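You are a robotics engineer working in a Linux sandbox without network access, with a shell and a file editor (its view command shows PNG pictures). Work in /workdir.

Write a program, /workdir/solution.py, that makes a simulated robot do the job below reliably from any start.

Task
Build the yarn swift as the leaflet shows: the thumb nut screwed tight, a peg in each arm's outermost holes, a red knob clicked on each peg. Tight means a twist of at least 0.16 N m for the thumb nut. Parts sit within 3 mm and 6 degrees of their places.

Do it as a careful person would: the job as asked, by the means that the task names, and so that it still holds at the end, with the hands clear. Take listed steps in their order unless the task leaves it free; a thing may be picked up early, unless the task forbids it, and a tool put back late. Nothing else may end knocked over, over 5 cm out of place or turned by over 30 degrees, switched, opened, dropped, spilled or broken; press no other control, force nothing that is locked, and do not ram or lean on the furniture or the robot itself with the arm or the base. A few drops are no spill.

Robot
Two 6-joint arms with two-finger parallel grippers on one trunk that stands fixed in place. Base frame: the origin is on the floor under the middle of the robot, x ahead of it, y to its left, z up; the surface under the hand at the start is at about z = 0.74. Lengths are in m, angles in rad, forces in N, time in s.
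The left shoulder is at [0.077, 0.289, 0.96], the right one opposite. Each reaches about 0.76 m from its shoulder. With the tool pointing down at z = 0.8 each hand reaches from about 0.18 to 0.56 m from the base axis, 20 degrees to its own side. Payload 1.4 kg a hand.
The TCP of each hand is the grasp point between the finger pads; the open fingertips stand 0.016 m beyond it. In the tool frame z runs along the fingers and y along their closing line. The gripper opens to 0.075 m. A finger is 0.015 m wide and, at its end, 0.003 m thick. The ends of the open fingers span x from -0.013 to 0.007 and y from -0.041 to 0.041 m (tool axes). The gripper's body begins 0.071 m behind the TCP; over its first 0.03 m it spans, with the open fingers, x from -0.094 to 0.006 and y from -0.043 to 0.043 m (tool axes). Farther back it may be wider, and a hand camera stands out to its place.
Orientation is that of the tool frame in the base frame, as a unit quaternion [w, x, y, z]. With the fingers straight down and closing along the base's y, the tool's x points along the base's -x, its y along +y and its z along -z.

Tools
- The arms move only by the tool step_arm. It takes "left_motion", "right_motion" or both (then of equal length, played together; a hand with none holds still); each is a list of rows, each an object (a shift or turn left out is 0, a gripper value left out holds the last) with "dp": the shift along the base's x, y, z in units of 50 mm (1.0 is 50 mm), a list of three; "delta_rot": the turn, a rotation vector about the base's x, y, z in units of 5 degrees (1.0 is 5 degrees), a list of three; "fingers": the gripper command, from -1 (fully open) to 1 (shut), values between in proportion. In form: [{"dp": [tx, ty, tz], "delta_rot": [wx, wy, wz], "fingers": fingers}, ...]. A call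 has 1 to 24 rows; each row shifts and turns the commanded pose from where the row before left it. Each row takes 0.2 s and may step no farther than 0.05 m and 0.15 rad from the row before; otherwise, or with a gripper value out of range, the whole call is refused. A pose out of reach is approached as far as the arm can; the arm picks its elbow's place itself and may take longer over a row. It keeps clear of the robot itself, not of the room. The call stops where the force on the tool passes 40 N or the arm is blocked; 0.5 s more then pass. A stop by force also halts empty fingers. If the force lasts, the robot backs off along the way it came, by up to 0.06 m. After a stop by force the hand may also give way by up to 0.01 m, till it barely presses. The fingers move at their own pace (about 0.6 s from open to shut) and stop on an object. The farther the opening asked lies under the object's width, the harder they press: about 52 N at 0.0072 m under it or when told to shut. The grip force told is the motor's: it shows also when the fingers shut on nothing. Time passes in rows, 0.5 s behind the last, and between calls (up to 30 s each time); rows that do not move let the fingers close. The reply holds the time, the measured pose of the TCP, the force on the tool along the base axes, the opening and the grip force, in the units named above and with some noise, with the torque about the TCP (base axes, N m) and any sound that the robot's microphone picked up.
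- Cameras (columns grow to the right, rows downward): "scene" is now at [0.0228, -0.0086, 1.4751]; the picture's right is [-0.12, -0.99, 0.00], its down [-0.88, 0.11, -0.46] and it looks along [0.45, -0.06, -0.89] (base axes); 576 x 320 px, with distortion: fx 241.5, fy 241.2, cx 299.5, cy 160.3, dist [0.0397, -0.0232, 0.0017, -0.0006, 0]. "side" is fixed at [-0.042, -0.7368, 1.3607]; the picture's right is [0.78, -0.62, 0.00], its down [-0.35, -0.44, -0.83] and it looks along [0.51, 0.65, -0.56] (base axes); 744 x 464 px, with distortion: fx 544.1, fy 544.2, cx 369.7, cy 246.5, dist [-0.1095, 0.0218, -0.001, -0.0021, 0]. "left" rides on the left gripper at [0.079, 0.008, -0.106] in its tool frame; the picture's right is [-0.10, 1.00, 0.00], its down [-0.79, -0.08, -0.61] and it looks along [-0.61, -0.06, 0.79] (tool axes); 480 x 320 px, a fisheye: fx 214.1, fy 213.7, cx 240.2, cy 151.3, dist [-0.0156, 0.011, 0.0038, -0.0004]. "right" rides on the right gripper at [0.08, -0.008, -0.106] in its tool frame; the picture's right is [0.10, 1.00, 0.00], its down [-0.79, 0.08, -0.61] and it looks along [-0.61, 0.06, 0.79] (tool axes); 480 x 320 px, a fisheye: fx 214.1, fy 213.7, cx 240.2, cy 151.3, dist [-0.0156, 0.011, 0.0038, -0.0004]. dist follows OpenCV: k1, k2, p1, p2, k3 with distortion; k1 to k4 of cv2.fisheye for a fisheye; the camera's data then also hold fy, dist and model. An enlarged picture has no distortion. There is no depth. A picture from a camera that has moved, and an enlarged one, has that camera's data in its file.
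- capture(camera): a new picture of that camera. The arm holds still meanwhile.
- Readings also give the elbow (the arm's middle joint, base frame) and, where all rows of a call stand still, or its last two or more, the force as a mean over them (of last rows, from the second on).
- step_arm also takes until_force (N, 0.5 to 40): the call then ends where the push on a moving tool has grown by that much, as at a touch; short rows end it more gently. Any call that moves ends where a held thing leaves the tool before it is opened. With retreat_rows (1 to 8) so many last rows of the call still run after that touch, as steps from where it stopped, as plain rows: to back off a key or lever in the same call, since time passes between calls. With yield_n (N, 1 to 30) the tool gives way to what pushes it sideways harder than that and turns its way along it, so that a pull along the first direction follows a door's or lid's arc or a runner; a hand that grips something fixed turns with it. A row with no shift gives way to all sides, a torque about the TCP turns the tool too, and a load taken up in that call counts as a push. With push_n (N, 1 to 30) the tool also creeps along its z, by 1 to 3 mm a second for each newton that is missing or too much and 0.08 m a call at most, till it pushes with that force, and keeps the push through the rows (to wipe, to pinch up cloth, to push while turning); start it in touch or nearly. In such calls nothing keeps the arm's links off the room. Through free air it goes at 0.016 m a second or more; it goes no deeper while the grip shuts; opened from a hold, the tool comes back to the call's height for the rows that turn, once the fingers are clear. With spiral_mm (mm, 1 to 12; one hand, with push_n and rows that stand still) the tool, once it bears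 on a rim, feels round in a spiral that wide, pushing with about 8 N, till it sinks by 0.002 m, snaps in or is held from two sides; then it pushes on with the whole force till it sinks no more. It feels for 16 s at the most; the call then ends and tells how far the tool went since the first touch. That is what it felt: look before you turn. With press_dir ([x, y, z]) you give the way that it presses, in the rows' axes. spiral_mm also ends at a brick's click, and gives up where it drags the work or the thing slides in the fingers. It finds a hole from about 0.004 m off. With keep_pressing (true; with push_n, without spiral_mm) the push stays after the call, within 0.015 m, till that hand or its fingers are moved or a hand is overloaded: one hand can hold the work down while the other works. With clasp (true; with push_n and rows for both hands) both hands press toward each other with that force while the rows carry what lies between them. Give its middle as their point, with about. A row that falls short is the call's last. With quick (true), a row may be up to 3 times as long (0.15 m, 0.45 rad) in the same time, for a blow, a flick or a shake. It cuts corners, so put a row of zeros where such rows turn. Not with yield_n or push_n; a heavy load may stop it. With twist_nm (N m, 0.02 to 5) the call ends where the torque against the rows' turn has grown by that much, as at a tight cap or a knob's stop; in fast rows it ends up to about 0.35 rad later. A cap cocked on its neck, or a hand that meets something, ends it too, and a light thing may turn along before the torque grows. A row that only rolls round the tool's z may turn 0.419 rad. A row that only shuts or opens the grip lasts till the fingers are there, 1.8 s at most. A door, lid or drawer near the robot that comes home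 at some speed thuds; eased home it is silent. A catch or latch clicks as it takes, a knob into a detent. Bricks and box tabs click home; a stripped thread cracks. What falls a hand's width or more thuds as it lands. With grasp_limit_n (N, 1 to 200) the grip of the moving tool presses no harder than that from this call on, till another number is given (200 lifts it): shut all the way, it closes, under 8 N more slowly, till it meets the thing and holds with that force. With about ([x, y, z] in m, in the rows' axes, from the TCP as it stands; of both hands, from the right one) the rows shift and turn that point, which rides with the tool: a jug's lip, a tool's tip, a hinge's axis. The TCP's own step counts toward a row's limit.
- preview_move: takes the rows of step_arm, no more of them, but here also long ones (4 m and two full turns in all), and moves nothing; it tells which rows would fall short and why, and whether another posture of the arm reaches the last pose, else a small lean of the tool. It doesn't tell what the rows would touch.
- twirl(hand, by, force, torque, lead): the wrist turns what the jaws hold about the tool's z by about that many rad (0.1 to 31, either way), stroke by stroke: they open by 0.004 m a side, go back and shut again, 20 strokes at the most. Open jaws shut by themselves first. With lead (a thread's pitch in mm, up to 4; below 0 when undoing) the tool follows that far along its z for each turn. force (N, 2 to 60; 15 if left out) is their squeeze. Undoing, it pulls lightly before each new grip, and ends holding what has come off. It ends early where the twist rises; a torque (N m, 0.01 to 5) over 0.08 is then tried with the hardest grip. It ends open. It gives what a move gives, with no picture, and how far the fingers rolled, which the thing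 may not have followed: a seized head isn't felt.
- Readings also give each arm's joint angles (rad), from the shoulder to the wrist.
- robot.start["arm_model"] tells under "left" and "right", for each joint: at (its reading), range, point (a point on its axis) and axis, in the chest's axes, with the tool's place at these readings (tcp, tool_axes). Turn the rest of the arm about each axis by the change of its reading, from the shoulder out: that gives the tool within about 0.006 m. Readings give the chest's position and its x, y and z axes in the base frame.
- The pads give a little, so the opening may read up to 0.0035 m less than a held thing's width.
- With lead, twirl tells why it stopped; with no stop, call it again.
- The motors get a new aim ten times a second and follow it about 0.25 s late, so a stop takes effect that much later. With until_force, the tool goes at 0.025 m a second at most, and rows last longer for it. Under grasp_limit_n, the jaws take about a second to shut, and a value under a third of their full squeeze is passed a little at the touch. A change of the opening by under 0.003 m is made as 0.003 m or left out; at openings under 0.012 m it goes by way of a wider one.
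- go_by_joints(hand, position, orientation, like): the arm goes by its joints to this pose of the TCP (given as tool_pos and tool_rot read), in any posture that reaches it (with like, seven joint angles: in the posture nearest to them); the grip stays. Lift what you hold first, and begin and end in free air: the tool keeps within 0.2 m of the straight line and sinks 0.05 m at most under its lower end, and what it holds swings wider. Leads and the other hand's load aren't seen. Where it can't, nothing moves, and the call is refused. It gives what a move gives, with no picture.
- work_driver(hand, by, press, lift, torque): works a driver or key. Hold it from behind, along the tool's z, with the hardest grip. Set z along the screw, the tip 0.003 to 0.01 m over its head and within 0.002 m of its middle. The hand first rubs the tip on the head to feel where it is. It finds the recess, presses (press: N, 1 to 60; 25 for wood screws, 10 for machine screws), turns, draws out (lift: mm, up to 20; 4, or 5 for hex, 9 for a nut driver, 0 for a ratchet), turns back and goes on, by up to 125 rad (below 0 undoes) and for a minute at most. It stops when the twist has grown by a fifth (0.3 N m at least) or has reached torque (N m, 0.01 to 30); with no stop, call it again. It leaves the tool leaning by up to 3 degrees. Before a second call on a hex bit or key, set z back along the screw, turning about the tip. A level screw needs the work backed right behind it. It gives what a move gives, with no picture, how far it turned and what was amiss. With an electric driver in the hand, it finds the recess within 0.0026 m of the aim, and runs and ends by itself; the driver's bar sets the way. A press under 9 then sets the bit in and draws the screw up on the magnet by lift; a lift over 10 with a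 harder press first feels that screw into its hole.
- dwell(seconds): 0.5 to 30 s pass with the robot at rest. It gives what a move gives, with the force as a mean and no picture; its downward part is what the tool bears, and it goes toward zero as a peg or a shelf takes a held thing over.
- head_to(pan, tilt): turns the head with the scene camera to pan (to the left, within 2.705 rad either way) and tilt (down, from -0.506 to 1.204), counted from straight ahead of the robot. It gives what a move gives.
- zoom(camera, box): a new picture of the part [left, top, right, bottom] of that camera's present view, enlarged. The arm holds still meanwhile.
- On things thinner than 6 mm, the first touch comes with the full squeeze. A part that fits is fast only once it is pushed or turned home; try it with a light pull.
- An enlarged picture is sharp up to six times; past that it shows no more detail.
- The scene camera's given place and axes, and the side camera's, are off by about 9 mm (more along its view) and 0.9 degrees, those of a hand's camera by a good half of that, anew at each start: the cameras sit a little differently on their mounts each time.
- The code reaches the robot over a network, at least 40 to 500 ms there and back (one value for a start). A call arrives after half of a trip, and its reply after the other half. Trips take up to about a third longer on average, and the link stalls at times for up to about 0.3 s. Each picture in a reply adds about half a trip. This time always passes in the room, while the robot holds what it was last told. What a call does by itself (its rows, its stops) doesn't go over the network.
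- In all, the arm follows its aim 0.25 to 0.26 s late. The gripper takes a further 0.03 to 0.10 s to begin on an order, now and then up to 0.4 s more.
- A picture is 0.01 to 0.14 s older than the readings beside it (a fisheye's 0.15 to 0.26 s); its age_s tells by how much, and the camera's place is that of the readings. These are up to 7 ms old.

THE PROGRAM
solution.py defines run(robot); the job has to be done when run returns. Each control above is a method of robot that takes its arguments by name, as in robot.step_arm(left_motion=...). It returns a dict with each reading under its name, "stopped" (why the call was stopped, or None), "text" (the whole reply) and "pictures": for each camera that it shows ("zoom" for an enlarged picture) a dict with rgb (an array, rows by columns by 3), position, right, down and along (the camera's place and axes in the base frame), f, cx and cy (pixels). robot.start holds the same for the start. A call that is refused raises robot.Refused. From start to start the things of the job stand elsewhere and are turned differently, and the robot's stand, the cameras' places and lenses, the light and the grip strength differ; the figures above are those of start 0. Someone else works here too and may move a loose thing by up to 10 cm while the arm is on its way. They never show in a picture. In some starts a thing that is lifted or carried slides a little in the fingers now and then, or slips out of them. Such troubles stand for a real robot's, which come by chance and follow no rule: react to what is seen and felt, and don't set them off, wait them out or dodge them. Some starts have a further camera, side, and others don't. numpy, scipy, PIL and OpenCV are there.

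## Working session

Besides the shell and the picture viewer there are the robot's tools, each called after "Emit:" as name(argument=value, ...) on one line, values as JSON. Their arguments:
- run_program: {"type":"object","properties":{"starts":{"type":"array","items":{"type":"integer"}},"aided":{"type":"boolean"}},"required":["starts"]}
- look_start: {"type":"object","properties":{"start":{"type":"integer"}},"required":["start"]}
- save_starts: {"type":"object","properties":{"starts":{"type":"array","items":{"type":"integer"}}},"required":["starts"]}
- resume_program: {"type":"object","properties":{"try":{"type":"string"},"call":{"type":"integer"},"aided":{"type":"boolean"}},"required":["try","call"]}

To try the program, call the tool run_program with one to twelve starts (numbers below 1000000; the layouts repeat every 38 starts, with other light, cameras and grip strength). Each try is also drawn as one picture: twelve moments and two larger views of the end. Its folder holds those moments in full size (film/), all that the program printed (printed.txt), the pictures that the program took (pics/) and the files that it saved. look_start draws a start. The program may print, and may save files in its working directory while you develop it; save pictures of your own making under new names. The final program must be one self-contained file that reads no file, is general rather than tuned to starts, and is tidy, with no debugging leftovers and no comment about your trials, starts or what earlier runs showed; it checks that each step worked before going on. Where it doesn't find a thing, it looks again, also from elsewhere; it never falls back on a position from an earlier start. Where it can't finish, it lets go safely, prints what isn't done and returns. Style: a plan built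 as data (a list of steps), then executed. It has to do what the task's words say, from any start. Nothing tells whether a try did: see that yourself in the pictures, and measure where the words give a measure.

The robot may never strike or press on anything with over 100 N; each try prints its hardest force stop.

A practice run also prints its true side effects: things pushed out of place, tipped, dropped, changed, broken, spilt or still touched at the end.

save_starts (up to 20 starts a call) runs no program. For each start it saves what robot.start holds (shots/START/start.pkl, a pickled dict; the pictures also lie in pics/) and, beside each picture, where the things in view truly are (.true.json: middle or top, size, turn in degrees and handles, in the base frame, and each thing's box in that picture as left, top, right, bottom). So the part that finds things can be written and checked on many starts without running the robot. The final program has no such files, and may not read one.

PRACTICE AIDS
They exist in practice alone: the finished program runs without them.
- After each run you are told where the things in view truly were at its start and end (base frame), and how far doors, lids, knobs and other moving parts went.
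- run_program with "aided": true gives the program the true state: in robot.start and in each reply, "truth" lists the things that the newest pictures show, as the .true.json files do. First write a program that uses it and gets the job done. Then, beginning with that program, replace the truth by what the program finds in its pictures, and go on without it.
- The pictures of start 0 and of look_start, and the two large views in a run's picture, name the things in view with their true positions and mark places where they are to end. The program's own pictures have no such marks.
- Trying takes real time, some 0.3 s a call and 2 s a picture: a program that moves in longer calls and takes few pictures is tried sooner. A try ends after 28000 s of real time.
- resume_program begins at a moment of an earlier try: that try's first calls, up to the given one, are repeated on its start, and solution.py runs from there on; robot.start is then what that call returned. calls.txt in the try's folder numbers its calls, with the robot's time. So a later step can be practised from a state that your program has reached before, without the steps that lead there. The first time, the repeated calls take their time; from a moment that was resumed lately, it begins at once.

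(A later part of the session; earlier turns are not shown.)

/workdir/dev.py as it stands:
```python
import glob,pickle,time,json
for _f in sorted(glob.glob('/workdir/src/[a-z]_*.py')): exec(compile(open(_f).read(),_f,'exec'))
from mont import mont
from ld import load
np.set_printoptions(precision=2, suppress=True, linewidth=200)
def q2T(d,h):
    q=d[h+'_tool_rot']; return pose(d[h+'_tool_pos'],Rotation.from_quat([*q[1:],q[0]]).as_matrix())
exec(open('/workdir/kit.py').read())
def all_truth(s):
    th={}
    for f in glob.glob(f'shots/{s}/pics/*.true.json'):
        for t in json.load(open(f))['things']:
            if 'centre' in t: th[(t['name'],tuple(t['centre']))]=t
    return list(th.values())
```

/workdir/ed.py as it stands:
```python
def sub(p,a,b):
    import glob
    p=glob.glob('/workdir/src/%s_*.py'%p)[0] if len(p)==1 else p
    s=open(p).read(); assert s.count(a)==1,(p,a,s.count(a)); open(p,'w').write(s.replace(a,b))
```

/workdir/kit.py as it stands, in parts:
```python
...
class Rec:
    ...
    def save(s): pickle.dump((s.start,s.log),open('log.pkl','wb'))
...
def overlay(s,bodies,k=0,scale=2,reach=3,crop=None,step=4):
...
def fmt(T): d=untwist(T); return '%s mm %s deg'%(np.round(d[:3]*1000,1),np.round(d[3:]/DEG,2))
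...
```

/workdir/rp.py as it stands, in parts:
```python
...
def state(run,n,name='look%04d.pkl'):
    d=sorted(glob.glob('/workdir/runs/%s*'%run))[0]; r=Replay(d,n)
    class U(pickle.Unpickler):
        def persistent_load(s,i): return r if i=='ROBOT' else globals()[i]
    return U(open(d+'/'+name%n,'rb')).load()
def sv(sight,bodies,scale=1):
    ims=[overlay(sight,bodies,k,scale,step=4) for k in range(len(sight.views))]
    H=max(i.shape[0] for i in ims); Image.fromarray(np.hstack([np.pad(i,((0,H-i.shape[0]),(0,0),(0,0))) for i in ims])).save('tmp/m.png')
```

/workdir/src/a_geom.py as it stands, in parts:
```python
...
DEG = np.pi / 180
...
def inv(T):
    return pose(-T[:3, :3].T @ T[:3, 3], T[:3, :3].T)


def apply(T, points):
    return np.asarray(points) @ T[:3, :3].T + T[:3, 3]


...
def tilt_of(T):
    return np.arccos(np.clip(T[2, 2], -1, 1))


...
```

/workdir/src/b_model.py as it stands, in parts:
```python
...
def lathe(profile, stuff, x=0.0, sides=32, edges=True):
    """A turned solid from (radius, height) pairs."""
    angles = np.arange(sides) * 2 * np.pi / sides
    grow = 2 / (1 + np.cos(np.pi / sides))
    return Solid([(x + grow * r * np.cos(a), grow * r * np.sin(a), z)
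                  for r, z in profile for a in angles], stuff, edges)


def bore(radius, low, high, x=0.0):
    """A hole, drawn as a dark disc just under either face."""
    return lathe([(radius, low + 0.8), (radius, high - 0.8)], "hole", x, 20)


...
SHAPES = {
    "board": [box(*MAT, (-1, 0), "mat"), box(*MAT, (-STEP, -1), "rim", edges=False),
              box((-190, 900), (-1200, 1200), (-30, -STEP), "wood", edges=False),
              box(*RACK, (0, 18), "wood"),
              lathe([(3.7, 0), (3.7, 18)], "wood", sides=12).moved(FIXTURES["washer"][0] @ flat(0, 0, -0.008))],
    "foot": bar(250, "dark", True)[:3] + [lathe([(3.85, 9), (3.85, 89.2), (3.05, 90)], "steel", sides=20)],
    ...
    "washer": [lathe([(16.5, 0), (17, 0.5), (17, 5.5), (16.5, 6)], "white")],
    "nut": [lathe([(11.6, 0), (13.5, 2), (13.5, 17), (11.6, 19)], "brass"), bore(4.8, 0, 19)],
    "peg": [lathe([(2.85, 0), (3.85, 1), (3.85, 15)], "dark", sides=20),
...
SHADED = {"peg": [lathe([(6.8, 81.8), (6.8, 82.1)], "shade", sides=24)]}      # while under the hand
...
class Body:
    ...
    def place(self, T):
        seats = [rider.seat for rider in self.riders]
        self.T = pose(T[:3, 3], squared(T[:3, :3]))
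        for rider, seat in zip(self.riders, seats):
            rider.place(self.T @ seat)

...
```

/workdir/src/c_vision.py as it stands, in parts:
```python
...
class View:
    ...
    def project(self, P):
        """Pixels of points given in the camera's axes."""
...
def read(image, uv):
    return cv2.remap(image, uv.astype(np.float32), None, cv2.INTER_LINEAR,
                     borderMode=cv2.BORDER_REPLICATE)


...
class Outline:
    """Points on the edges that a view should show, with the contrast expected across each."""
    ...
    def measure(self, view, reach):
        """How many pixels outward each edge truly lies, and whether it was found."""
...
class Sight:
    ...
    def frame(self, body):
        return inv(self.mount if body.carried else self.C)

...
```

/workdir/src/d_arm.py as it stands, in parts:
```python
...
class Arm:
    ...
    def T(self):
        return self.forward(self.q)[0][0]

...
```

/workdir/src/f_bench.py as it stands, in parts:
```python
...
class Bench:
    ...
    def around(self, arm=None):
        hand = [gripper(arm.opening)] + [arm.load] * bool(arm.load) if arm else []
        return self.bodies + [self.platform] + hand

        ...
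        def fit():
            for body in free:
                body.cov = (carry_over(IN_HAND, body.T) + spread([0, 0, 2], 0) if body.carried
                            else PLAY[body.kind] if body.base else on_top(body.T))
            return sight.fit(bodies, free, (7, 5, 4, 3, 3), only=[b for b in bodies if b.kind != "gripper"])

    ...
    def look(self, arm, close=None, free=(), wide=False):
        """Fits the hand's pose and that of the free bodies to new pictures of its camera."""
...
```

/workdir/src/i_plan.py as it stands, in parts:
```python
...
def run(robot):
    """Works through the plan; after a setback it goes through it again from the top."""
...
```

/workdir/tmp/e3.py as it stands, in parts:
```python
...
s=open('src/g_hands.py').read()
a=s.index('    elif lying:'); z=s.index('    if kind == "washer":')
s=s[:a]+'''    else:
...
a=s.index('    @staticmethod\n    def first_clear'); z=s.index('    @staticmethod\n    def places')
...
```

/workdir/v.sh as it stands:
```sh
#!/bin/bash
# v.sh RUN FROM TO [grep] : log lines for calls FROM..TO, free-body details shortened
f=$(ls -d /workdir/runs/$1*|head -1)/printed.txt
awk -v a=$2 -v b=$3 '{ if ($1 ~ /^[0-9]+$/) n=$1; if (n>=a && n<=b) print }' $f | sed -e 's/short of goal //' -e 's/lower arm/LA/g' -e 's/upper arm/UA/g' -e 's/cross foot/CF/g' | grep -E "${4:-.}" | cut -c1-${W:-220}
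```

```bash
cd /workdir && cat > crop.py <<'E'
"""crop(run, call, point) -> enlarged crop of the picture of that call around a body of a kind, using look state"""
exec(open('rp.py').read())
def crops(run,ns,kind,half=45,scale=4,over=False,cols=4):
    out=[]
    for n in ns:
        b,(arm,close,free,wide)=state(run,n); s=b.look(arm,close,free,wide); bodies=b.around(arm)
        part=min([x for x in bodies if x.kind==kind],key=lambda x:0 if x.carried else np.linalg.norm(x.p-arm.T[:3,3]))
        v=s.views[-1]; uv=v.project(apply(s.frame(part),part.middle)).round().astype(int)
        im=overlay(s,bodies,len(s.views)-1,scale) if over else cv2.resize(v.rgb.astype(np.uint8),None,fx=scale,fy=scale,interpolation=cv2.INTER_CUBIC)
        im=np.pad(im,((half*scale,)*2,(half*scale,)*2,(0,0)))[uv[1]*scale:(uv[1]+2*half)*scale,uv[0]*scale:(uv[0]+2*half)*scale]
        out.append(cv2.putText(im.copy(),'%s %d'%(run[-7:],n),(3,14),0,.5,(255,255,255)))
    return out
def sheet(ims,cols=4):
    while len(ims)%cols: ims.append(ims[0]*0)
    Image.fromarray(np.vstack([np.hstack(ims[i:i+cols]) for i in range(0,len(ims),cols)])).save('tmp/m.png')
E
W=120 ./v.sh 032_start15 150 225 'nut' | sed -e 's/| foot.*//' | head -20; cat > t18.py <<'E'
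exec(open('crop.py').read())
sheet(crops('032_start6',[229,236,244,251],'nut',80,2)+crops('032_start15',[int(a) for a in sys.argv[1:]],'nut',80,2))
E
```

```text
 151 take <c3.4 right nut@[262, 266, 749] pitch 28 along 0 roll 0 tilt 0>
 152  inspect right nut@[262, 266, 749]
 154   look [-1.0 -2.4 -2.1 -0.3 -0.3 -0.2] board 0.92 | nut [2.1 1.1 0 0 0 0] 0.68/107 E[8,2,1]t0/0
 160  forget nut@[262, 268, 749]
 164   look [-0.5 -1.9 3.1 0.1 0.2 0.1] board 0.90 | nut [1.4 0.5 -0.7 0.2 0.1 0.1] 0.58/117 E[9,1,-1]t1/0 
 169   look [0.8 -0.5 0 -0.1 -0.1 -0.2] board 1.00 | nut [-0.4 0 0.2 -0.1 0.3 0.1] 0.52/75 E[8,1,-1]t2/1 
 176   look [-0.2 0.1 -0.1 0.2 0 -0.1] board 0.98 | nut [-0.8 0 0.3 0 0.5 0.1] 0.51/69 E[7,1,-1]t2/2 
the nut did not go in; once more
 186   look [-1.5 0.1 -0.2 0 0.2 0.4] board 0.73 | nut [1.5 0.1 -0.5 0.1 -1.0 0.2] 0.64/110 E[9,1,0]t1/1 
 193   look [1.1 -0.5 0.2 0.1 -0.1 -0.3] board 1.00 | nut [-0.5 -0.3 0.3 -0.1 0.6 0] 0.48/77 E[8,1,-1]t2/2 
 195   look [0 0 -0.1 0 0 0] board 0.93 | nut [0.4 0.1 0 0 -0.9 0.1] 0.49/74 E[9,2,-1]t2/1 
 206  look [-0.2 -0.5 0 -0.1 0.1 0] board 0.87 
#### done: put the thumb nut on the bolt 55 calls
 206 screw nut@[391, 22, 834]
 210  look [-0.5 -0.3 0.9 -0.4 -0.4 -0.1] board 0.99 
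 212  look [-0.5 -0.2 0 0 0.3 0] board 0.00 
 224  look [0.2 0 -0.7 -0.1 -0.1 0] board 1.00 
```

```bash
cd /workdir && cat > t18.py <<'E'
exec(open('crop.py').read())
sheet(crops('032_start6',[229,236,244,251],'nut',55,3)+crops('032_start15',[154,164,176,210],'nut',55,3)+crops('032_start15',[154,164,176,210],'nut',55,3,True))
E
python3 t18.py
```

```text
(no output)
```

View /workdir/tmp/m.png

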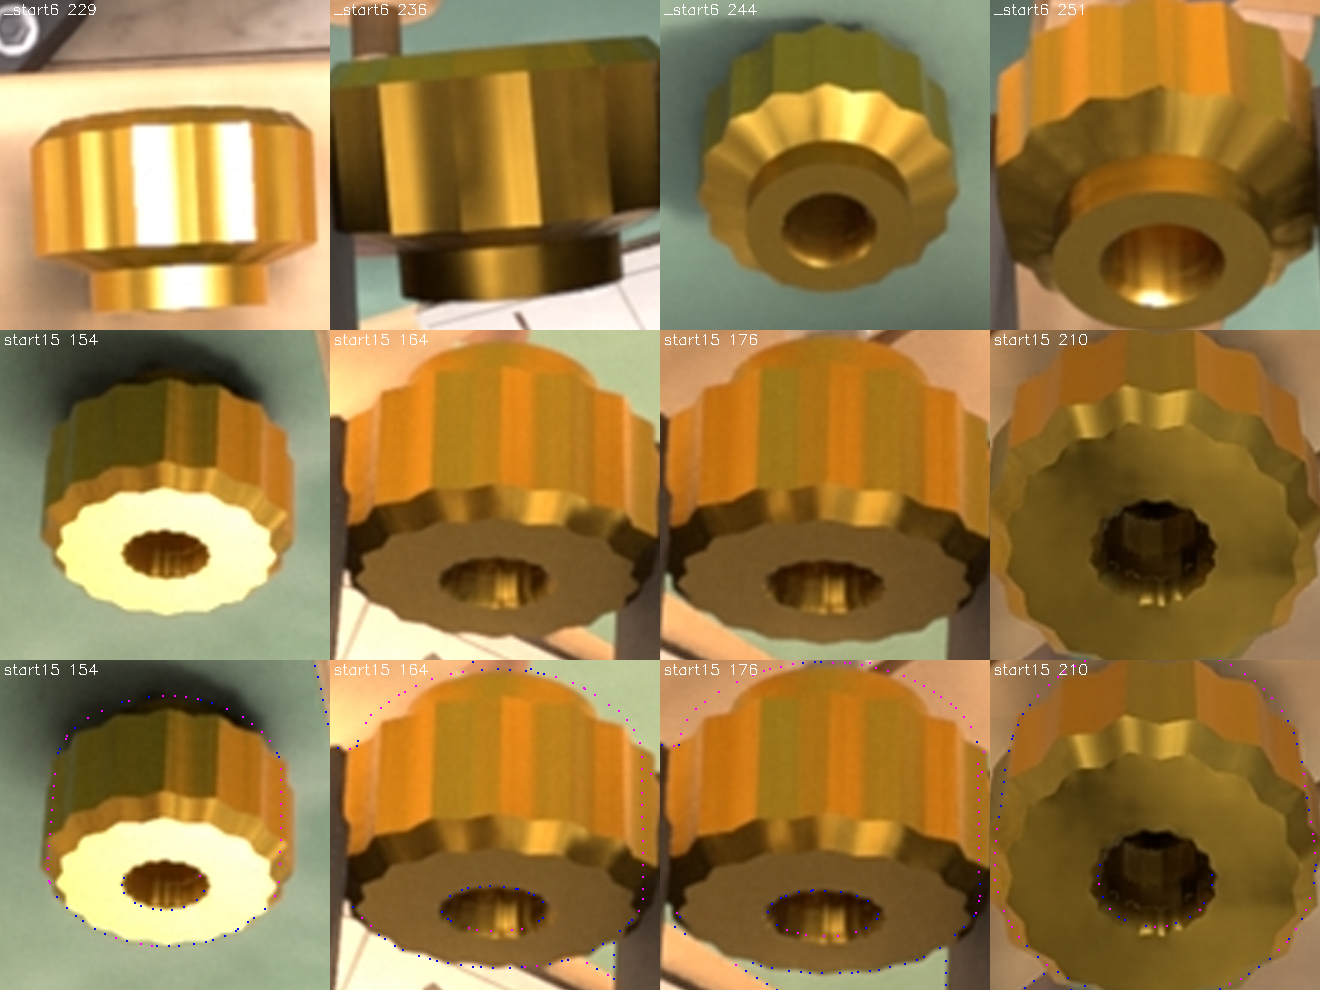

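```bash
cd /workdir && python3 - <<'E'
from ed import sub
sub('b','''[lathe([(11.6, 0), (13.5, 2), (13.5, 17), (11.6, 19)], "brass"), bore(4.8, 0, 19)],''','''[lathe([(8.4, 0), (8.4, 4.5)], "brass"), bore(4.5, 0, 19),
            lathe([(8.4, 3.7), (13.7, 6), (13.7, 17), (11.8, 19)], "brass")],''')
s=open('crop.py').read()
s=s.replace("b,(arm,close,free,wide)=state(run,n); s=","b,(arm,close,free,wide)=state(run,n); renew(b); s=")
s+='''
def renew(b):
    for x in b.bodies+[a.load for a in b.arms if a.load]: x.solids=list(SHAPES[x.kind])+(SHADED.get(x.kind,[]) if x.carried else [])
'''
open('crop.py','w').write(s)
E
for s in 0 7; do W=100 ./v.sh 032_start$s 0 400 'look.*\| nut' | sed -e 's/look.*| nut/nut/' | head -6; done
cat > t18.py <<'E'
exec(open('crop.py').read())
sheet(crops('032_start15',[154,164,176,210],'nut',62,2,True)+crops('032_start6',[229],'nut',62,2,True)+crops('032_start0',[int(a) for a in sys.argv[1:3]],'nut',62,2,True)+crops('032_start7',[int(a) for a in sys.argv[3:]],'nut',62,2,True),5)
E
```

```text
 213   nut [0.2 -0.8 0 0 0 0] 0.79/77 E[3,-2,1]t0/0
 220   nut [2.4 0.1 0.6 0 0.4 0] 0.60/106 E[6,1,0]t1/
 227   nut [-0.7 -0.1 0.3 0 0.6 0] 0.50/72 E[5,1,2]t
 230   nut [0.4 0.1 -0.3 0.1 0.3 0.1] 0.54/71 E[4,1,2
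 239  look [1.0 0.9 -1.7 0 0 0.1] board 0.90 | foot [0.6 0 0 0 0 0.5] 0.00/0 E[4,2,0]y0t0/0 | LA [0 
 242  look [1.3 0.1 0.6 0.2 -0.5 -0.1] board 0.96 | foot [-1.9 0 0 0 0 0.1] 0.73/141 E[3,0,0]y0t0/0 
 218   nut [2.2 1.0 0 0 0 -0.1] 0.67/110 E[2,-1,1]t0/0
 229   nut [1.1 0.5 1.8 0 2.1 0.2] 0.65/105 E[-4,-7,1]
 234   nut [0.3 0 -0.2 0 -0.6 0.2] 0.61/110 E[-5,-8,
 240   nut [-0.1 0.1 0.1 0 0.2 0.1] 0.61/70 E[-4,-8,1]t2/
 248  look [1.7 -0.1 -0.6 0.1 0.1 -0.2] board 0.96 | foot [2.6 -3.5 0 0 0 0.6] 0.94/65 E[-2,-8,0]y-1
 252  look [-3.8 -5.1 0.5 -0.6 -1.1 -0.3] board 1.00 | foot [0 1.5 0 0 0 -0.1] 0.57/67 E[-4,-8,0]y-1
```

```bash
cd /workdir && python3 t18.py 213 220 227 218 229 && cat > t19.py <<'E'
"""in-hand estimates against truth: t19.py KIND RUN... (tilt only, from replays)"""
exec(open('crop.py').read())
import re,os
kind=sys.argv[1]; NAME={'nut':'thumb nut','knob':'peg knob','peg':'swift peg','spacer':'swift spacer','washer':'thrust washer'}[kind]
for run in sys.argv[2:]:
    d=glob.glob('runs/%s*'%run)[0]; txt=open(d+('/trace.txt' if os.path.exists(d+'/trace.txt') else '/printed.txt')).read()
    for n in re.findall(r'^ *(\d+) +look \[[^|]*\| %s '%kind,txt,re.M):
        b,(arm,close,free,wide)=state(run,int(n)); renew(b); part=free[0]
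        if not part.carried: continue
        tr=b.robot.truth; b.look(arm,close,free,wide); T=arm.T@part.T
        t=min([t for t in tr if t['name']==NAME and 'centre' in t],key=lambda t:np.linalg.norm(t['centre']-T[:3,3]))
        print(run,n,'sup %.2f/%d'%(part.support,part.seen),'tilt %.1f true %d'%(tilt_of(T)/DEG,t['tilt']),'from home',fmt(inv(part.home)@part.T))
E
python3 t19.py nut 032_start15 032_start0 032_start7
```

```text
Traceback (most recent call last):
  File "/workdir/t18.py", line 2, in <module>
    sheet(crops('032_start15',[154,164,176,210],'nut',62,2,True)+crops('032_start6',[229],'nut',62,2,True)+crops('032_start0',[int(a) for a in sys.argv[1:3]],'nut',62,2,True)+crops('032_start7',[int(a) for a in sys.argv[3:]],'nut',62,2,True),5)
                                                                                                                                                                               ~~~~~^^^^^^^^^^^^^^^^^^^^^^^^^^^^^^^^^^^^^^^^^^^^^^^^^^^^^^^^^^^^^
  File "<string>", line 6, in crops
  File "<string>", line 26, in state
FileNotFoundError: [Errno 2] No such file or directory: '/workdir/runs/032_start7/look0227.pkl'
python3.13: can't open file '/workdir/t19.py': [Errno 2] No such file or directory
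```

View /workdir/tmp/m.png

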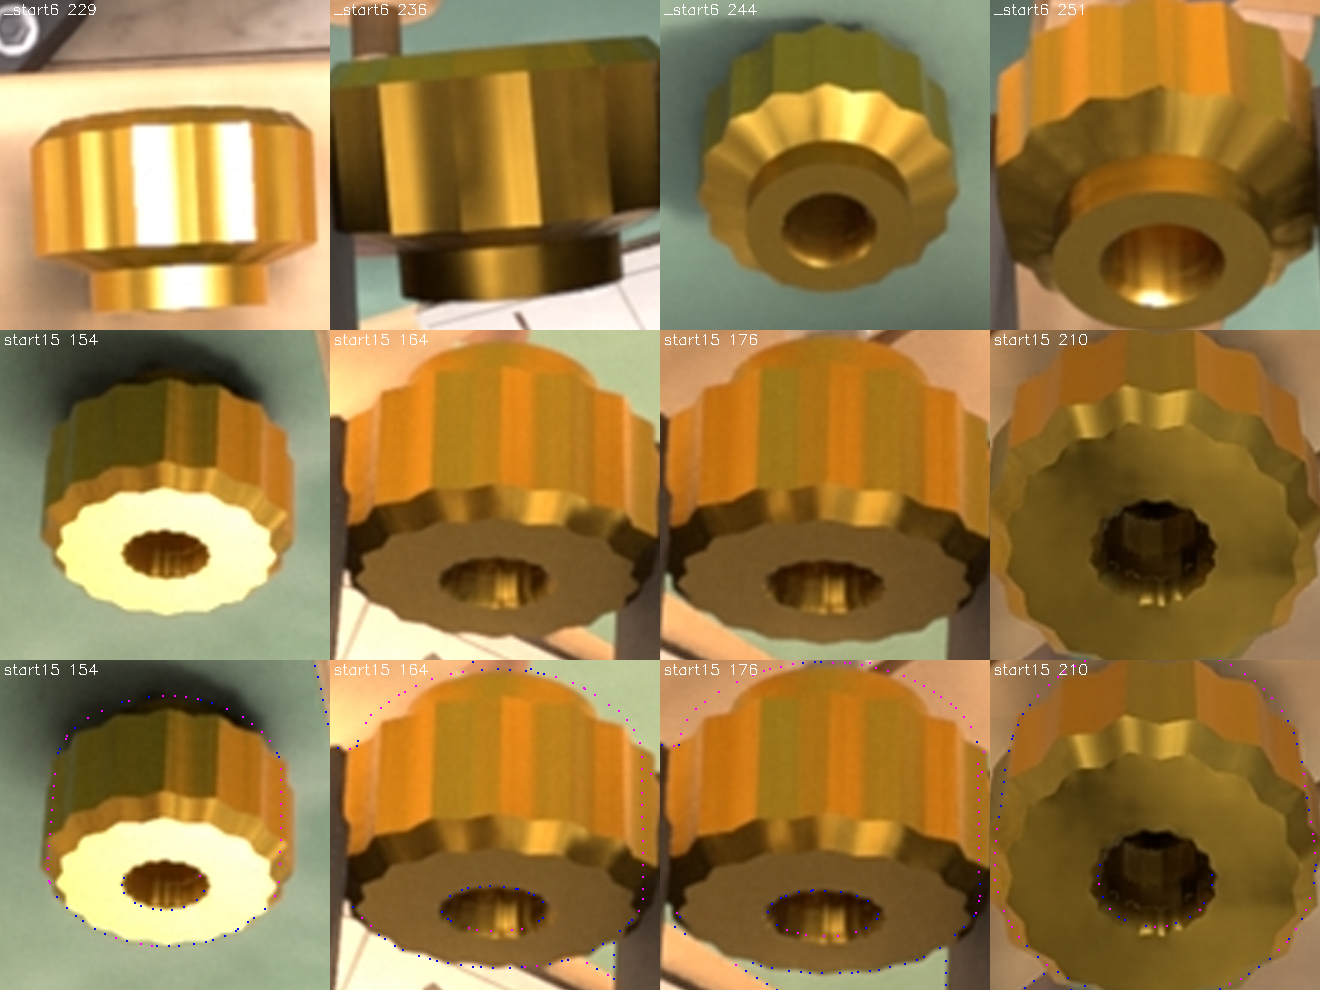

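```bash
cd /workdir && cat > dims.py <<'E'
exec(open('crop.py').read())
import re,os
NAME={'nut':'thumb nut','knob':'peg knob','peg':'swift peg','spacer':'swift spacer','washer':'thrust washer'}
def trace(run):
    d=glob.glob('runs/%s*'%run)[0]; return open(d+('/trace.txt' if os.path.exists(d+'/trace.txt') else '/printed.txt')).read()
def gather(kind,runs,most=99):
    out=[]
    for run in runs:
        for n in re.findall(r'^ *(\d+) +look \[[^|]*\| %s '%kind,trace(run),re.M)[:most]:
            b,(arm,close,free,wide)=state(run,int(n)); renew(b); part=free[0]
            tr=b.robot.truth; s=b.look(arm,close,free,wide); T=arm.T@part.T if part.carried else part.T
            t=min([t for t in tr if t['name']==NAME[kind] and 'centre' in t],key=lambda t:np.linalg.norm(t['centre']-T[:3,3]))
            out.append((run,int(n),s,b.around(arm),part,arm,t))
    return out
def report(data):
    for run,n,s,bodies,part,arm,t in data:
        if part.carried: print(run,n,'sup %.2f/%d'%(part.support,part.seen),'tilt %.1f true %d'%(tilt_of(arm.T@part.T)/DEG,t['tilt']),'from home',fmt(inv(part.home)@part.T))
def misfit(data,solids):
    tot=[]
    for run,n,s,bodies,part,arm,t in data:
        part.solids=solids; s.fit(bodies,[part],(4,3,3),camera=False,only=[part])
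        o=Outline(s.views[-1],s.place(bodies),[part],3); off,ok=o.measure(s.views[-1],4)
        tot.append(np.where(ok,np.minimum(np.abs(off),2.5),2.5).mean())
    return np.mean(tot)
def descend(data,make,p,steps):
    best=misfit(data,make(**p)); print(best,p)
    for scale in (1,1,.5):
        for k,st in steps.items():
            for sgn in (1,-1):
                moved=False
                while True:
                    q=dict(p); q[k]=round(q[k]+sgn*st*scale,2); m=misfit(data,make(**q))
                    if m<best-.002: best,p,moved=m,q,True
                    else: break
                if moved: break
        print('%.3f'%best,p,flush=True)
    misfit(data,make(**p)); return p
E
cat > t19.py <<'E'
exec(open('dims.py').read())
data=gather('nut',['032_start15','032_start0','032_start7'],4)+gather('nut',['032_start6'],0); report(data)
make=lambda rc,hc,r,h1,h2,rt,rb:[lathe([(rc,0),(rc,hc+.8)],'brass'),bore(rb,0,19),lathe([(rc,hc),(r,h1),(r,h2),(rt,19)],'brass')]
descend(data,make,dict(rc=8.4,hc=3.7,r=13.7,h1=6,h2=17,rt=11.8,rb=4.5),dict(rc=.3,r=.2,h1=.5,h2=.4,rt=.3,rb=.2)); report(data)
E
OMP_NUM_THREADS=1 python3 t19.py > tmp/a.txt 2>&1 &
cd /workdir; cat > t20.py <<'E'
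exec(open('dims.py').read())
data=gather('knob',['032_start15','032_start0','032_start7'],5); report(data)
ims=[]
for run,n,s,bodies,part,arm,t in data[:15]:
    v=s.views[-1]; uv=v.project(apply(s.frame(part),part.middle)).round().astype(int); half=62; sc=2
    ims.append(np.pad(overlay(s,bodies,len(s.views)-1,sc),((half*sc,)*2,(half*sc,)*2,(0,0)))[uv[1]*sc:(uv[1]+2*half)*sc,uv[0]*sc:(uv[0]+2*half)*sc])
sheet(ims,5)
E
OMP_NUM_THREADS=1 python3 t20.py; wait; cat tmp/a.txt
```

```text
032_start15 472 sup 0.84/80 tilt 0.8 true 1 from home [-0.4  0.2  1.4] mm [ 0.08  0.43 -0.  ] deg
032_start15 478 sup 0.84/49 tilt 1.5 true 1 from home [-0.6  0.2  1.8] mm [ 0.04  0.11 -0.02] deg
032_start0 486 sup 0.72/80 tilt 0.6 true 0 from home [-0.3  0.3  0.1] mm [0.14 0.4  0.  ] deg
032_start0 490 sup 0.61/51 tilt 1.3 true 1 from home [-0.3  0.2 -0. ] mm [ 0.06 -0.04  0.01] deg
032_start0 497 sup 0.54/52 tilt 1.7 true 2 from home [-0.3  0.2 -0.1] mm [ 0.05 -0.13  0.02] deg
032_start0 500 sup 0.56/52 tilt 1.2 true 2 from home [-0.3  0.2 -0.1] mm [0.07 0.04 0.04] deg
032_start7 38 sup 0.90/84 tilt 3.1 true 2 from home [ 1.6  0.  -0.3] mm [ 0.01 -2.08  0.  ] deg
032_start7 475 sup 0.89/87 tilt 1.4 true 1 from home [0.1 0.1 0.6] mm [-0.   -0.42 -0.  ] deg
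032_start15 164 sup 0.72/118 tilt 2.4 true 0 from home [-3.4  0.   0.8] mm [ 0.15  2.1  -0.02] deg
032_start15 169 sup 0.78/69 tilt 3.9 true 1 from home [-4.4 -0.   1.4] mm [-0.05  2.84  0.1 ] deg
032_start15 176 sup 0.69/72 tilt 4.1 true 2 from home [-4.4 -0.1  1.4] mm [-0.04  2.88  0.18] deg
032_start0 220 sup 0.80/113 tilt 1.2 true 1 from home [-1.7  0.   2. ] mm [-0.01  0.91  0.02] deg
032_start0 227 sup 0.74/69 tilt 0.3 true 2 from home [-1.8  0.   2. ] mm [-0.12  0.83  0.07] deg
032_start0 230 sup 0.79/70 tilt 0.7 true 2 from home [-1.8  0.   2. ] mm [-0.03  0.73  0.05] deg
032_start7 229 sup 0.72/116 tilt 1.0 true 1 from home [-1.1 -0.1  2. ] mm [ 0.07  0.83 -0.06] deg
032_start7 234 sup 0.77/103 tilt 4.4 true 4 from home [ 0.3 -0.2  1.3] mm [ 0.04 -0.65  0.16] deg
032_start7 240 sup 0.77/60 tilt 3.9 true 4 from home [-0.4 -0.1  1.7] mm [0.02 0.   0.4 ] deg
1.2173549159473858 {'rc': 8.4, 'hc': 3.7, 'r': 13.7, 'h1': 6, 'h2': 17, 'rt': 11.8, 'rb': 4.5}
0.852 {'rc': 8.7, 'hc': 3.7, 'r': 14.3, 'h1': 6, 'h2': 17, 'rt': 12.1, 'rb': 4.5}
0.795 {'rc': 9.0, 'hc': 3.7, 'r': 14.3, 'h1': 6, 'h2': 17, 'rt': 12.1, 'rb': 4.5}
0.795 {'rc': 9.0, 'hc': 3.7, 'r': 14.3, 'h1': 6, 'h2': 17, 'rt': 12.1, 'rb': 4.5}
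032_start15 164 sup 0.84/101 tilt 2.0 true 0 from home [-2.3  0.1  0.4] mm [0.08 1.75 0.27] deg
032_start15 169 sup 0.89/70 tilt 2.8 true 1 from home [-3.   0.1  0.9] mm [-0.02  1.67  0.71] deg
032_start15 176 sup 0.87/61 tilt 2.7 true 2 from home [-2.6  0.1  0.7] mm [-0.01  1.43  1.22] deg
032_start0 220 sup 0.83/88 tilt 0.8 true 1 from home [-0.3  0.2  1.2] mm [-0.01  0.37  0.99] deg
032_start0 227 sup 0.75/61 tilt 0.7 true 2 from home [-0.4  0.1  1.2] mm [0.   0.37 0.67] deg
032_start0 230 sup 0.77/60 tilt 1.0 true 2 from home [-0.3  0.2  1.2] mm [0.04 0.26 0.49] deg
032_start7 229 sup 0.83/83 tilt 1.0 true 1 from home [-0.4 -0.   1.8] mm [-0.01  0.88  0.01] deg
032_start7 234 sup 0.80/96 tilt 3.1 true 4 from home [-1.  0.  2.] mm [-0.03  0.75  0.17] deg
032_start7 240 sup 0.81/54 tilt 3.6 true 4 from home [0.3 0.1 1.4] mm [0.07 0.3  0.41] deg
```

View /workdir/tmp/m.png

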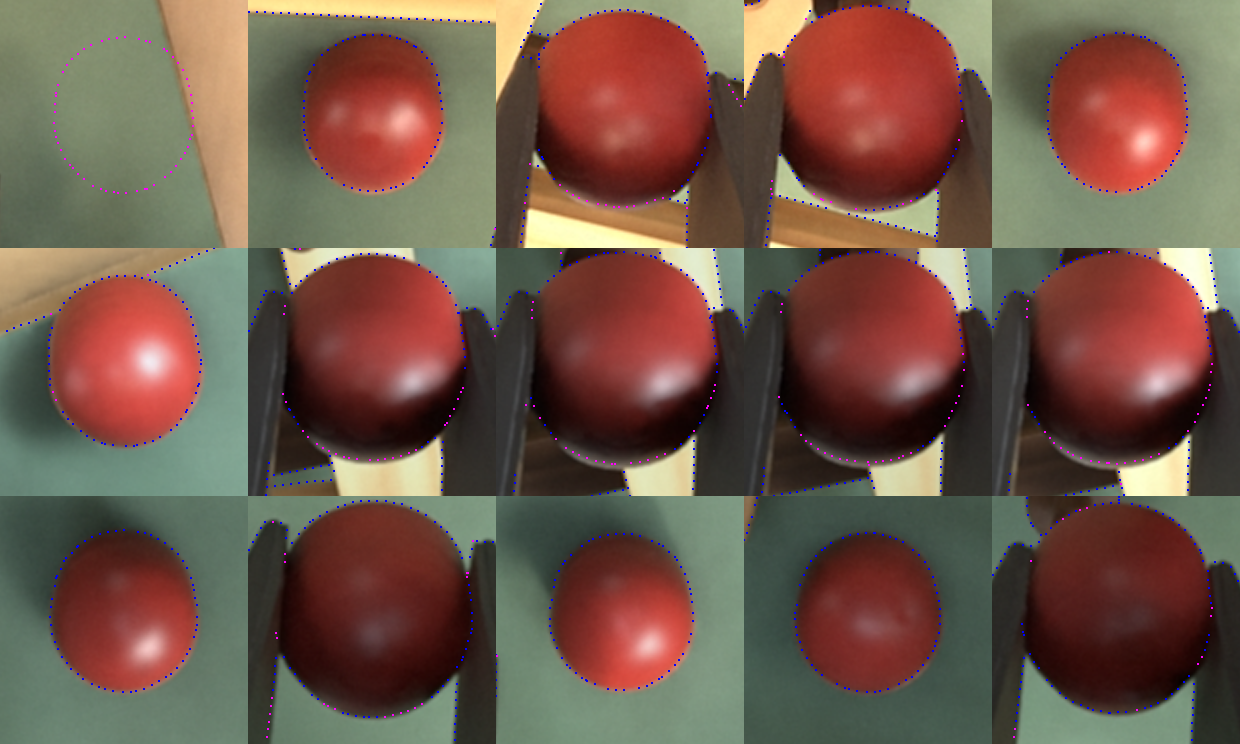

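```bash
cd /workdir && python3 - <<'E'
from ed import sub
sub('b','''[lathe([(8.4, 0), (8.4, 4.5)], "brass"), bore(4.5, 0, 19),
            lathe([(8.4, 3.7), (13.7, 6), (13.7, 17), (11.8, 19)], "brass")],''','''[lathe([(9, 0), (9, 4.5)], "brass"), bore(4.5, 0, 19),
            lathe([(9, 3.7), (14.2, 6), (14.2, 17), (12.1, 19)], "brass")],''')
E
W=250 ./v.sh 032_start7 496 560 | sed -e 's/| foot.*| peg/| peg/' -e 's/board [0-9.]* //' -e 's/ open 0.*//' | cut -c1-190
```

```text
 497  trim 2 x [-3.3 3.4 -1.6 0.1 0.4 0.3] -> [0.6 -0.1 -0.4 0.4 -0.6 -0.2] left 0.4
 498  grip 0.000 ->0.0226
 498  forget knob@[292, -277, 749]
 499  -> take True
 499 insert right peg@[373, -193, 811] 
 500  travel right [370, -193, 939] off [1.9 -2.2 0.3 -0.3 0.1 -0.2]
 500  line_up right peg@[373, -193, 811]  0.007
 502   look [-2.5 -0.4 2.6 0 0.4 -0.3] | knob [-1.3 0.2 -2.0 0.1 0.5 0] 0.78/72 E[-5,-5,-1]t0/0 | foot [1.5 0.6 0 0 0 -0.2] 0.85/75 E[-3,-6,0]y-2t0/0 | LA [-0.8 -0.2 -0.1 0.2 0.4 0.1] 0.90/2
 505   trim 3 x [7 -1 -16 1 -2 0] -> [-0.5 -0.5 -0.8 1.3 -2.1 -0.5] left 0.9
 506   look [-0.5 1.8 -1.1 0 0.2 0.3] | knob [0 0.1 -0.4 0 0.5 0] 0.70/46 E[-5,-6,-2]t2/1 | foot [-0.7 -0.3 0 0 0 -0.1] 0.98/46 E[-3,-6,0]y-2t0/0 | LA [0.5 0.1 -0.1 -0.3 0 0] 0.93/150 E[-3,-
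 508   trim 2 x [0.2 -2.6 0.4 1.3 -2.8 -0.8] -> [-0.1 -0.1 0.3 1.3 -2.9 -1.9] left 1.2
 509   look [0.3 0.2 0 0 -0.1 0] | knob [0.7 0.1 -1.5 0 -0.2 0] 0.77/43 E[-5,-4,-4]t2/1 | peg
 513   trim 4 x [-0.8 -0.7 1.8 1.2 -2.6 -1.8] -> [0.2 0.1 -0.4 1.0 -2.5 1.9] left 1.0
 514   look [-0.2 0.2 0 -0.1 0.1 0.1] | knob [0 0 0 0 0.2 0] 0.60/45 E[-5,-5,-4]t2/1 | foot [-0.1 -0.2 0 0 0 0] 1.00/45 E[-2,-6,0]y-2t0/0 | LA [0.1 0.1 -0.1 0.1 -0.1 -0.1] 0.93/150 E[-3,-7,0
 514   trim 0 x [0.1 0.1 0 1.1 -2.9 1.8] -> [0.1 0.1 0 1.1 -2.9 1.8] left 1.2
 515  soft  [-0.5 -0.2 -3.0 -0.2 0.5 -0.1] F [-2.1 -0.5 0.4] tz 0.06
 515  press_knob right  
 516   soft  [-1.8 0.1 -2.4 0 0.5 -0.1] F [4.6 1.8 1.2] tz -0.05
 517   push 12 [1.2 0.6 3.9 0.3 0 0.1] F [-0 0 11] tz 0.08
 518   push 18 [0.5 1.5 4.2 0.3 0 -0.4] F [-2 0 10] tz -0.08
 519   push 23 [0.6 1.4 4.4 0.4 -0.1 -0.2] F [0 -1 11] tz 0.05
 520   push 28 [0.7 2.8 6.5 0.9 -0.1 -0.2] F [-0 0 14] tz 0.05
 520   -> press_knob False
the knob did not go in; once more
 521  soft  [-1.9 2.8 -2.1 0 0.6 0.4] F [0.5 -1.0 -3.4] tz 0.07
 521  line_up right peg@[373, -192, 810]  0.007
 523   look [0 -0.9 0.7 0.1 0.1 -0.3] | knob [-0.8 -0.1 1.8 -0.1 -0.1 0] 0.82/74 E[-5,-5,-1]t1/2 | foot [1.6 0.6 0 0 0 0.2] 0.90/73 E[-3,-5,0]y-1t0/0 | LA [-1.7 -0.6 0.3 0.5 -0.1 1.2] 0.91/2
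 527   trim 4 x [3 6 -10 0 -0 2] -> [-0.6 -0.6 0.1 0.6 -0.5 1.3] left 1.0
 528   look [0.3 -0.5 -0.3 -0.1 0 -0.1] | knob [0 0 0.2 0 -0.4 0] 0.67/46 E[-6,-5,-1]t1/2 | foot [-1.0 -0.5 0 0 0 -0.2] 0.98/47 E[-3,-6,0]y-2t0/0 | LA [0.9 0.3 -0.2 0 -0.1 -0.1] 0.99/151 E[-
 529   trim 1 x [-1.0 -0.5 0.3 0.4 -0.3 1.3] -> [0.3 0.1 0.3 0.5 -0.5 1.2] left 0.4
 530  soft  [-1.0 0.2 -4.2 -0.3 0.8 0.2] F [-1.1 0 0.7] tz -0.01
 531  push 4 [0.2 -0.2 2.2 0.1 -0.3 -0.4] F [0 -1.0 2.4] tz -0.08
 531  press_knob right  
 532   soft  [-1.5 0 -3.4 0.4 0.6 -0.2] F [5.1 2.9 1.9] tz -0.08
 533   push 12 [-0.9 1.1 2.9 0.5 0.2 -0.1] F [-1 1 12] tz -0.02
 534   push 18 [-0.8 0.6 2.5 0.5 0.2 -0.1] F [0.3 -0.2 9.7] tz 0.07
 535   push 23 [-1.0 1.7 3.1 0.6 0.2 0] F [-1 2 11] tz -0.02
 536   push 28 [-0.7 3.8 5.3 1.4 0.1 0.1] F [0 -0 15] tz -0.08
 536   -> press_knob False
the knob did not go in; once more
 537  soft  [-0.2 0.7 -1.0 0.1 0.5 -0.1] F [-0.8 -0.8 -2.7] tz 0.09
 537  line_up right peg@[376, -192, 810]  0.007
 539   look [-0.2 0.5 0.2 0.2 0.1 0.1] | knob [0.2 -0.1 -0.6 0 0.2 0] 0.79/72 E[-5,-4,-1]t1/2 | foot [1.0 0.5 0 0 0 0.2] 0.85/78 E[-3,-5,0]y-1t0/0 | LA [-0.9 -0.4 0.2 -0.1 0.2 1.0] 0.92/272 
 541   trim 2 x [3.2 1.1 -7.2 0.5 -0.5 0.7] -> [-0.4 0 0.1 0.5 -0.5 1.0] left 0.7
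 542   look [0.7 0 0.5 0 -0.2 0] | knob [-0.2 0.1 0.5 0 -0.1 0] 0.67/45 E[-5,-5,-1]t1/2 | foot [-1.0 -0.4 0 0 0 -0.1] 1.00/48 E[-3,-6,0]y-2t0/0 | LA [0.9 0.2 -0.2 0.1 -0.1 -0.1] 0.95/151 E[-
 544   trim 2 x [-1.1 -0.8 -0.7 0.5 -0.4 0.9] -> [-0.2 0 -1.1 0.4 -0.7 1.1] left 0.5
 545  soft  [0.3 -0.4 0.6 0.2 0 -0.1] F [-1.6 -0.7 1.2] tz -0.02
 545  press_knob right  
 546   soft  [1.0 -0.3 -3.2 0.2 0.3 -0.3] F [5.3 1.9 1.3] tz -0.06
 547   push 12 [0.5 0.6 3.0 0.4 -0.2 0.1] F [-1 -1 12] tz 0.04
 548   push 18 [0.1 1.1 2.6 0.5 0 -0.2] F [0.6 0.7 9.9] tz -0.03
 549   push 23 [0.2 1.1 3.2 0.6 -0.1 -0.1] F [1 -0 13] tz 0.08
 550   !! right {'heard': 'snap'}
 550   push 28 [0.3 2.5 5.9 1.0 -0.4 -0.1] F [-1 2 16] tz 0.00
 551   soft  [0.6 -0.3 -2.8 -0.3 0 0.5] F [1.1 0.6 -1.3] tz 0.03
 552   soft  [1.0 -0.4 1.9 -0.3 -0.3 0.2] F [-5.5 -2.9 -2.4] tz 0.07
 552   -> press_knob True
 552  let_go right 0.045
 553   grip 0.036 ->0.0357
 556  look [-1.0 -1.1 -0.6 0.2 0 0] | peg [-0.8 0.3 -1.0 0.1 0.2 
#### done: click knob 2 onto a peg 65 calls
== checkpoint real 1696s call 556
 556 turn_arms -0.052 0.140
 556 take <c5.6 right knob@[221, -251, 749] pitch 28 along 0 roll 0 tilt 0>
 557  travel right [226, -279, 813] off [-0.2 1.2 0.3 0.6 0.1 -0.1]
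 557  inspect right knob@[221, -251, 749]
 559   look [3.2 -1.1 -4.3 -0.3 -1.1 0.2] | knob [-0.6 0.7 0 0 0 0.4] 0.96/81 E[-9,-4,0]t0/0
```

```bash
cd /workdir && F="sed -e s/|.foot.*//;s/board.[0-9.]*.//;s/.open.0.*//"; ./v.sh 032_start7 666 690 | $F | cut -c1-170; echo; ./v.sh 032_start7 690 866 'push 28|push 18' | $F | tr '\n' ' ' | sed -e 's/  */ /g' | cut -c1-1200; echo; echo ==0; ./v.sh 032_start0 548 580 | $F | cut -c1-170
```

```text
 669   trim 6 x [0.3 -0.7 2.7 -0.6 -0.6 1.4] -> [-2.5 -1.5 -3.0 -0.6 0.5 0.6] left 3.7
 670   look [0 0 0 0 0 0] | knob [-0.1 0.3 0.3 0.1 -0.3 0.1] 0.34/44 E[0,-4,1]t2/54 
 675   trim 5 x [-1.8 -1.2 -3.5 -1.0 0.7 0.6] -> [-0.5 -0.4 -0.5 -1.0 0.4 0.7] left 0.8
 676   look [0 0 0.1 0 0 0] | knob [-0.6 -0.2 -0.2 -0.1 0 0] 0.38/48 E[0,-5,0]t1/54 
 676   trim 0 x [-0.4 -0.5 -0.7 -0.6 0 0.7] -> [-0.4 -0.5 -0.7 -0.6 0 0.7] left 0.8
 677  soft  [-0.2 -0.2 -3.3 -0.1 0.3 -0.1] F [-2.3 -1.3 1.0] tz 0.01
 677  press_knob right  
 678   soft  [-7 -7 -14 -1 3 -0] F [-3.6 -1.4 3.3] tz -0.10
 679   push 12 [-9.8 -3.0 -3.9 -0.8 2.2 0.2] F [-2 -1 12] tz 0.01
 680   push 18 [-8.2 -5.1 -3.3 -0.7 2.1 -0.2] F [2 1 14] tz -0.03
 681   push 23 [-6.6 0.1 0.4 -0.3 1.3 0.3] F [2 2 18] tz 0.03
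 682   !! right {'stopped': 'stopped in row 3 (right hand): the arm was blocked; the commanded pose is now the measured one'}
 682   push 28 [-19 -5 -5 -1 4 1] F [0.4 0.8 1.7] tz -0.04
 682   -> press_knob False
the knob did not go in; once more
 683  soft  [4 2 19 1 -2 0] F [-5.8 -2.5 -1.8] tz 0.04
 683  line_up right peg@[538, -31, 809]  0.007
 685   look [0.7 -0.4 -0.5 0 -0.2 0] | knob [1.4 -0.1 -0.1 0 0 0] 0.42/67 E[1,-5,0]t2/51 

 707 push 18 [22 15 58 6 -7 0] F [4.2 0.7 2.5] tz 0.05 709 push 28 [28 20 61 8 -8 1] F [1.3 -0.4 7.4] tz 0.07 738 push 18 [-1.9 -0.6 4.9 0.6 0.7 -0.1] F [-1 0 13] tz 0.05 740 push 28 [48 29 72 9 -14 1] F [-2.5 -1.6 6.5] tz 0.01 758 push 18 [29 18 54 7 -9 1] F [4.7 2.8 2.0] tz 0.01 760 push 28 [45 31 80 11 -13 1] F [0.8 0.6 3.4] tz -0.04 777 push 18 [27 13 52 6 -8 0] F [2.0 2.4 0.8] tz -0.01 779 push 28 [48 30 80 10 -13 1] F [-3.3 -0.8 3.0] tz -0.04 790 push 18 [30 18 60 8 -9 1] F [4.7 2.9 1.0] tz -0.07 792 push 28 [49 31 82 11 -14 1] F [-6.6 -1.8 3.0] tz -0.01 845 push 18 [-1.5 -1.0 4.0 0.5 0.7 -0.1] F [5 2 16] tz 0.02 847 push 28 [-1.3 1.5 6.5 1.4 0.1 0.1] F [-1 -1 18] tz 0.06 

==0
 548   travel right [505, -515, 812] off [1.7 4.3 -2.2 0.2 0.4 0.4]
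 548   inspect right knob@[520, -499, 745]
 550    look [-0.1 -0.6 -0.5 0.2 -0.1 -0.1] | knob [-0.1 0 -0.1 0 0 0] 0.95/75 E[4,-1,0]t26/27
 556   trim 5 x [-0.4 1.0 -3.5 -0.3 -0.1 0.2] -> [-1.7 2.0 -3.2 0.4 1.2 0.2] left 2.1
 557   grip 0.000 ->0.0224
 557   forget knob@[520, -499, 745]
 558   -> take True
 558  set_down right 
 559   travel right [375, -401, 800] off [7.0 -3.1 3.1 -0.7 -1.2 0.1]
 561   look [4.7 0.3 -5.5 0.1 -0.8 0.1] | knob [-0.6 0.3 1.3 0 1.5 0] 0.83/76 E[8,-4,-3]t2/5
 562   !! right {'stopped': 'stopped in row 5 (right hand): the force on the tool passed its limit at 40 N (the readings are from after the stop); the commanded pose is n
 562   soft  [9.9 -4.2 -0.4 -1.2 -3.0 0.2] F [-0.3 -0.1 4.3] tz -0.06
 562   let_go right 0.050
 563    grip 0.035 ->0.0354
 564   inspect right knob@[369, -398, 749]
 566    look [-1.0 1.0 -0.4 -0.1 -0.1 0.2] | knob [-4.4 1.0 0 0 0 0.1] 1.00/86 E[4,-4,0]t0/0
 566 turn_arms 0.057 0.140
 566 take <c3.2 right knob@[365, -396, 749] pitch 20 along 0 roll 0 tilt 0>
 567  travel right [346, -385, 816] off [6.9 -1.3 4.7 -0.5 -1.1 0.1]
 567  inspect right knob@[365, -396, 749]
 569   look [0.3 -0.4 0.7 0.1 0.1 0] | knob [0 0.2 0 0 0 0] 1.00/80 E[4,-3,0]t0/0
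 571  trim 1 x [-2.3 -0.1 2.1 -0.1 -0.4 -0.2] -> [0.9 -1.0 1.1 -0.5 -1.1 -0.3] left 0.8
 572  grip 0.000 ->0.0228
 572  forget knob@[365, -395, 749]
 573  -> take True
 573 insert right peg@[548, -209, 810] 
 574  travel right [542, -210, 939] off [7.2 -7.3 -5.1 -0.2 0.2 -0.3]
 574  line_up right peg@[548, -209, 810]  0.007
 576   look [-0.7 2.5 3.2 -0.4 0.6 -0.1] | knob [1.0 0.2 1.7 0 0.2 0] 0.66/77 E[4,-1,1]t0/1 
 578   trim 2 x [8 -9 -24 0 -1 0] -> [-0.4 0.2 -1.5 1.5 -1.7 1.2] left 0.8
 579   look [-0.5 0.2 -0.6 0 0.2 0] | knob [0 0 0.1 0 -0.7 0] 0.54/50 E[3,-2,2]t1/1 
```

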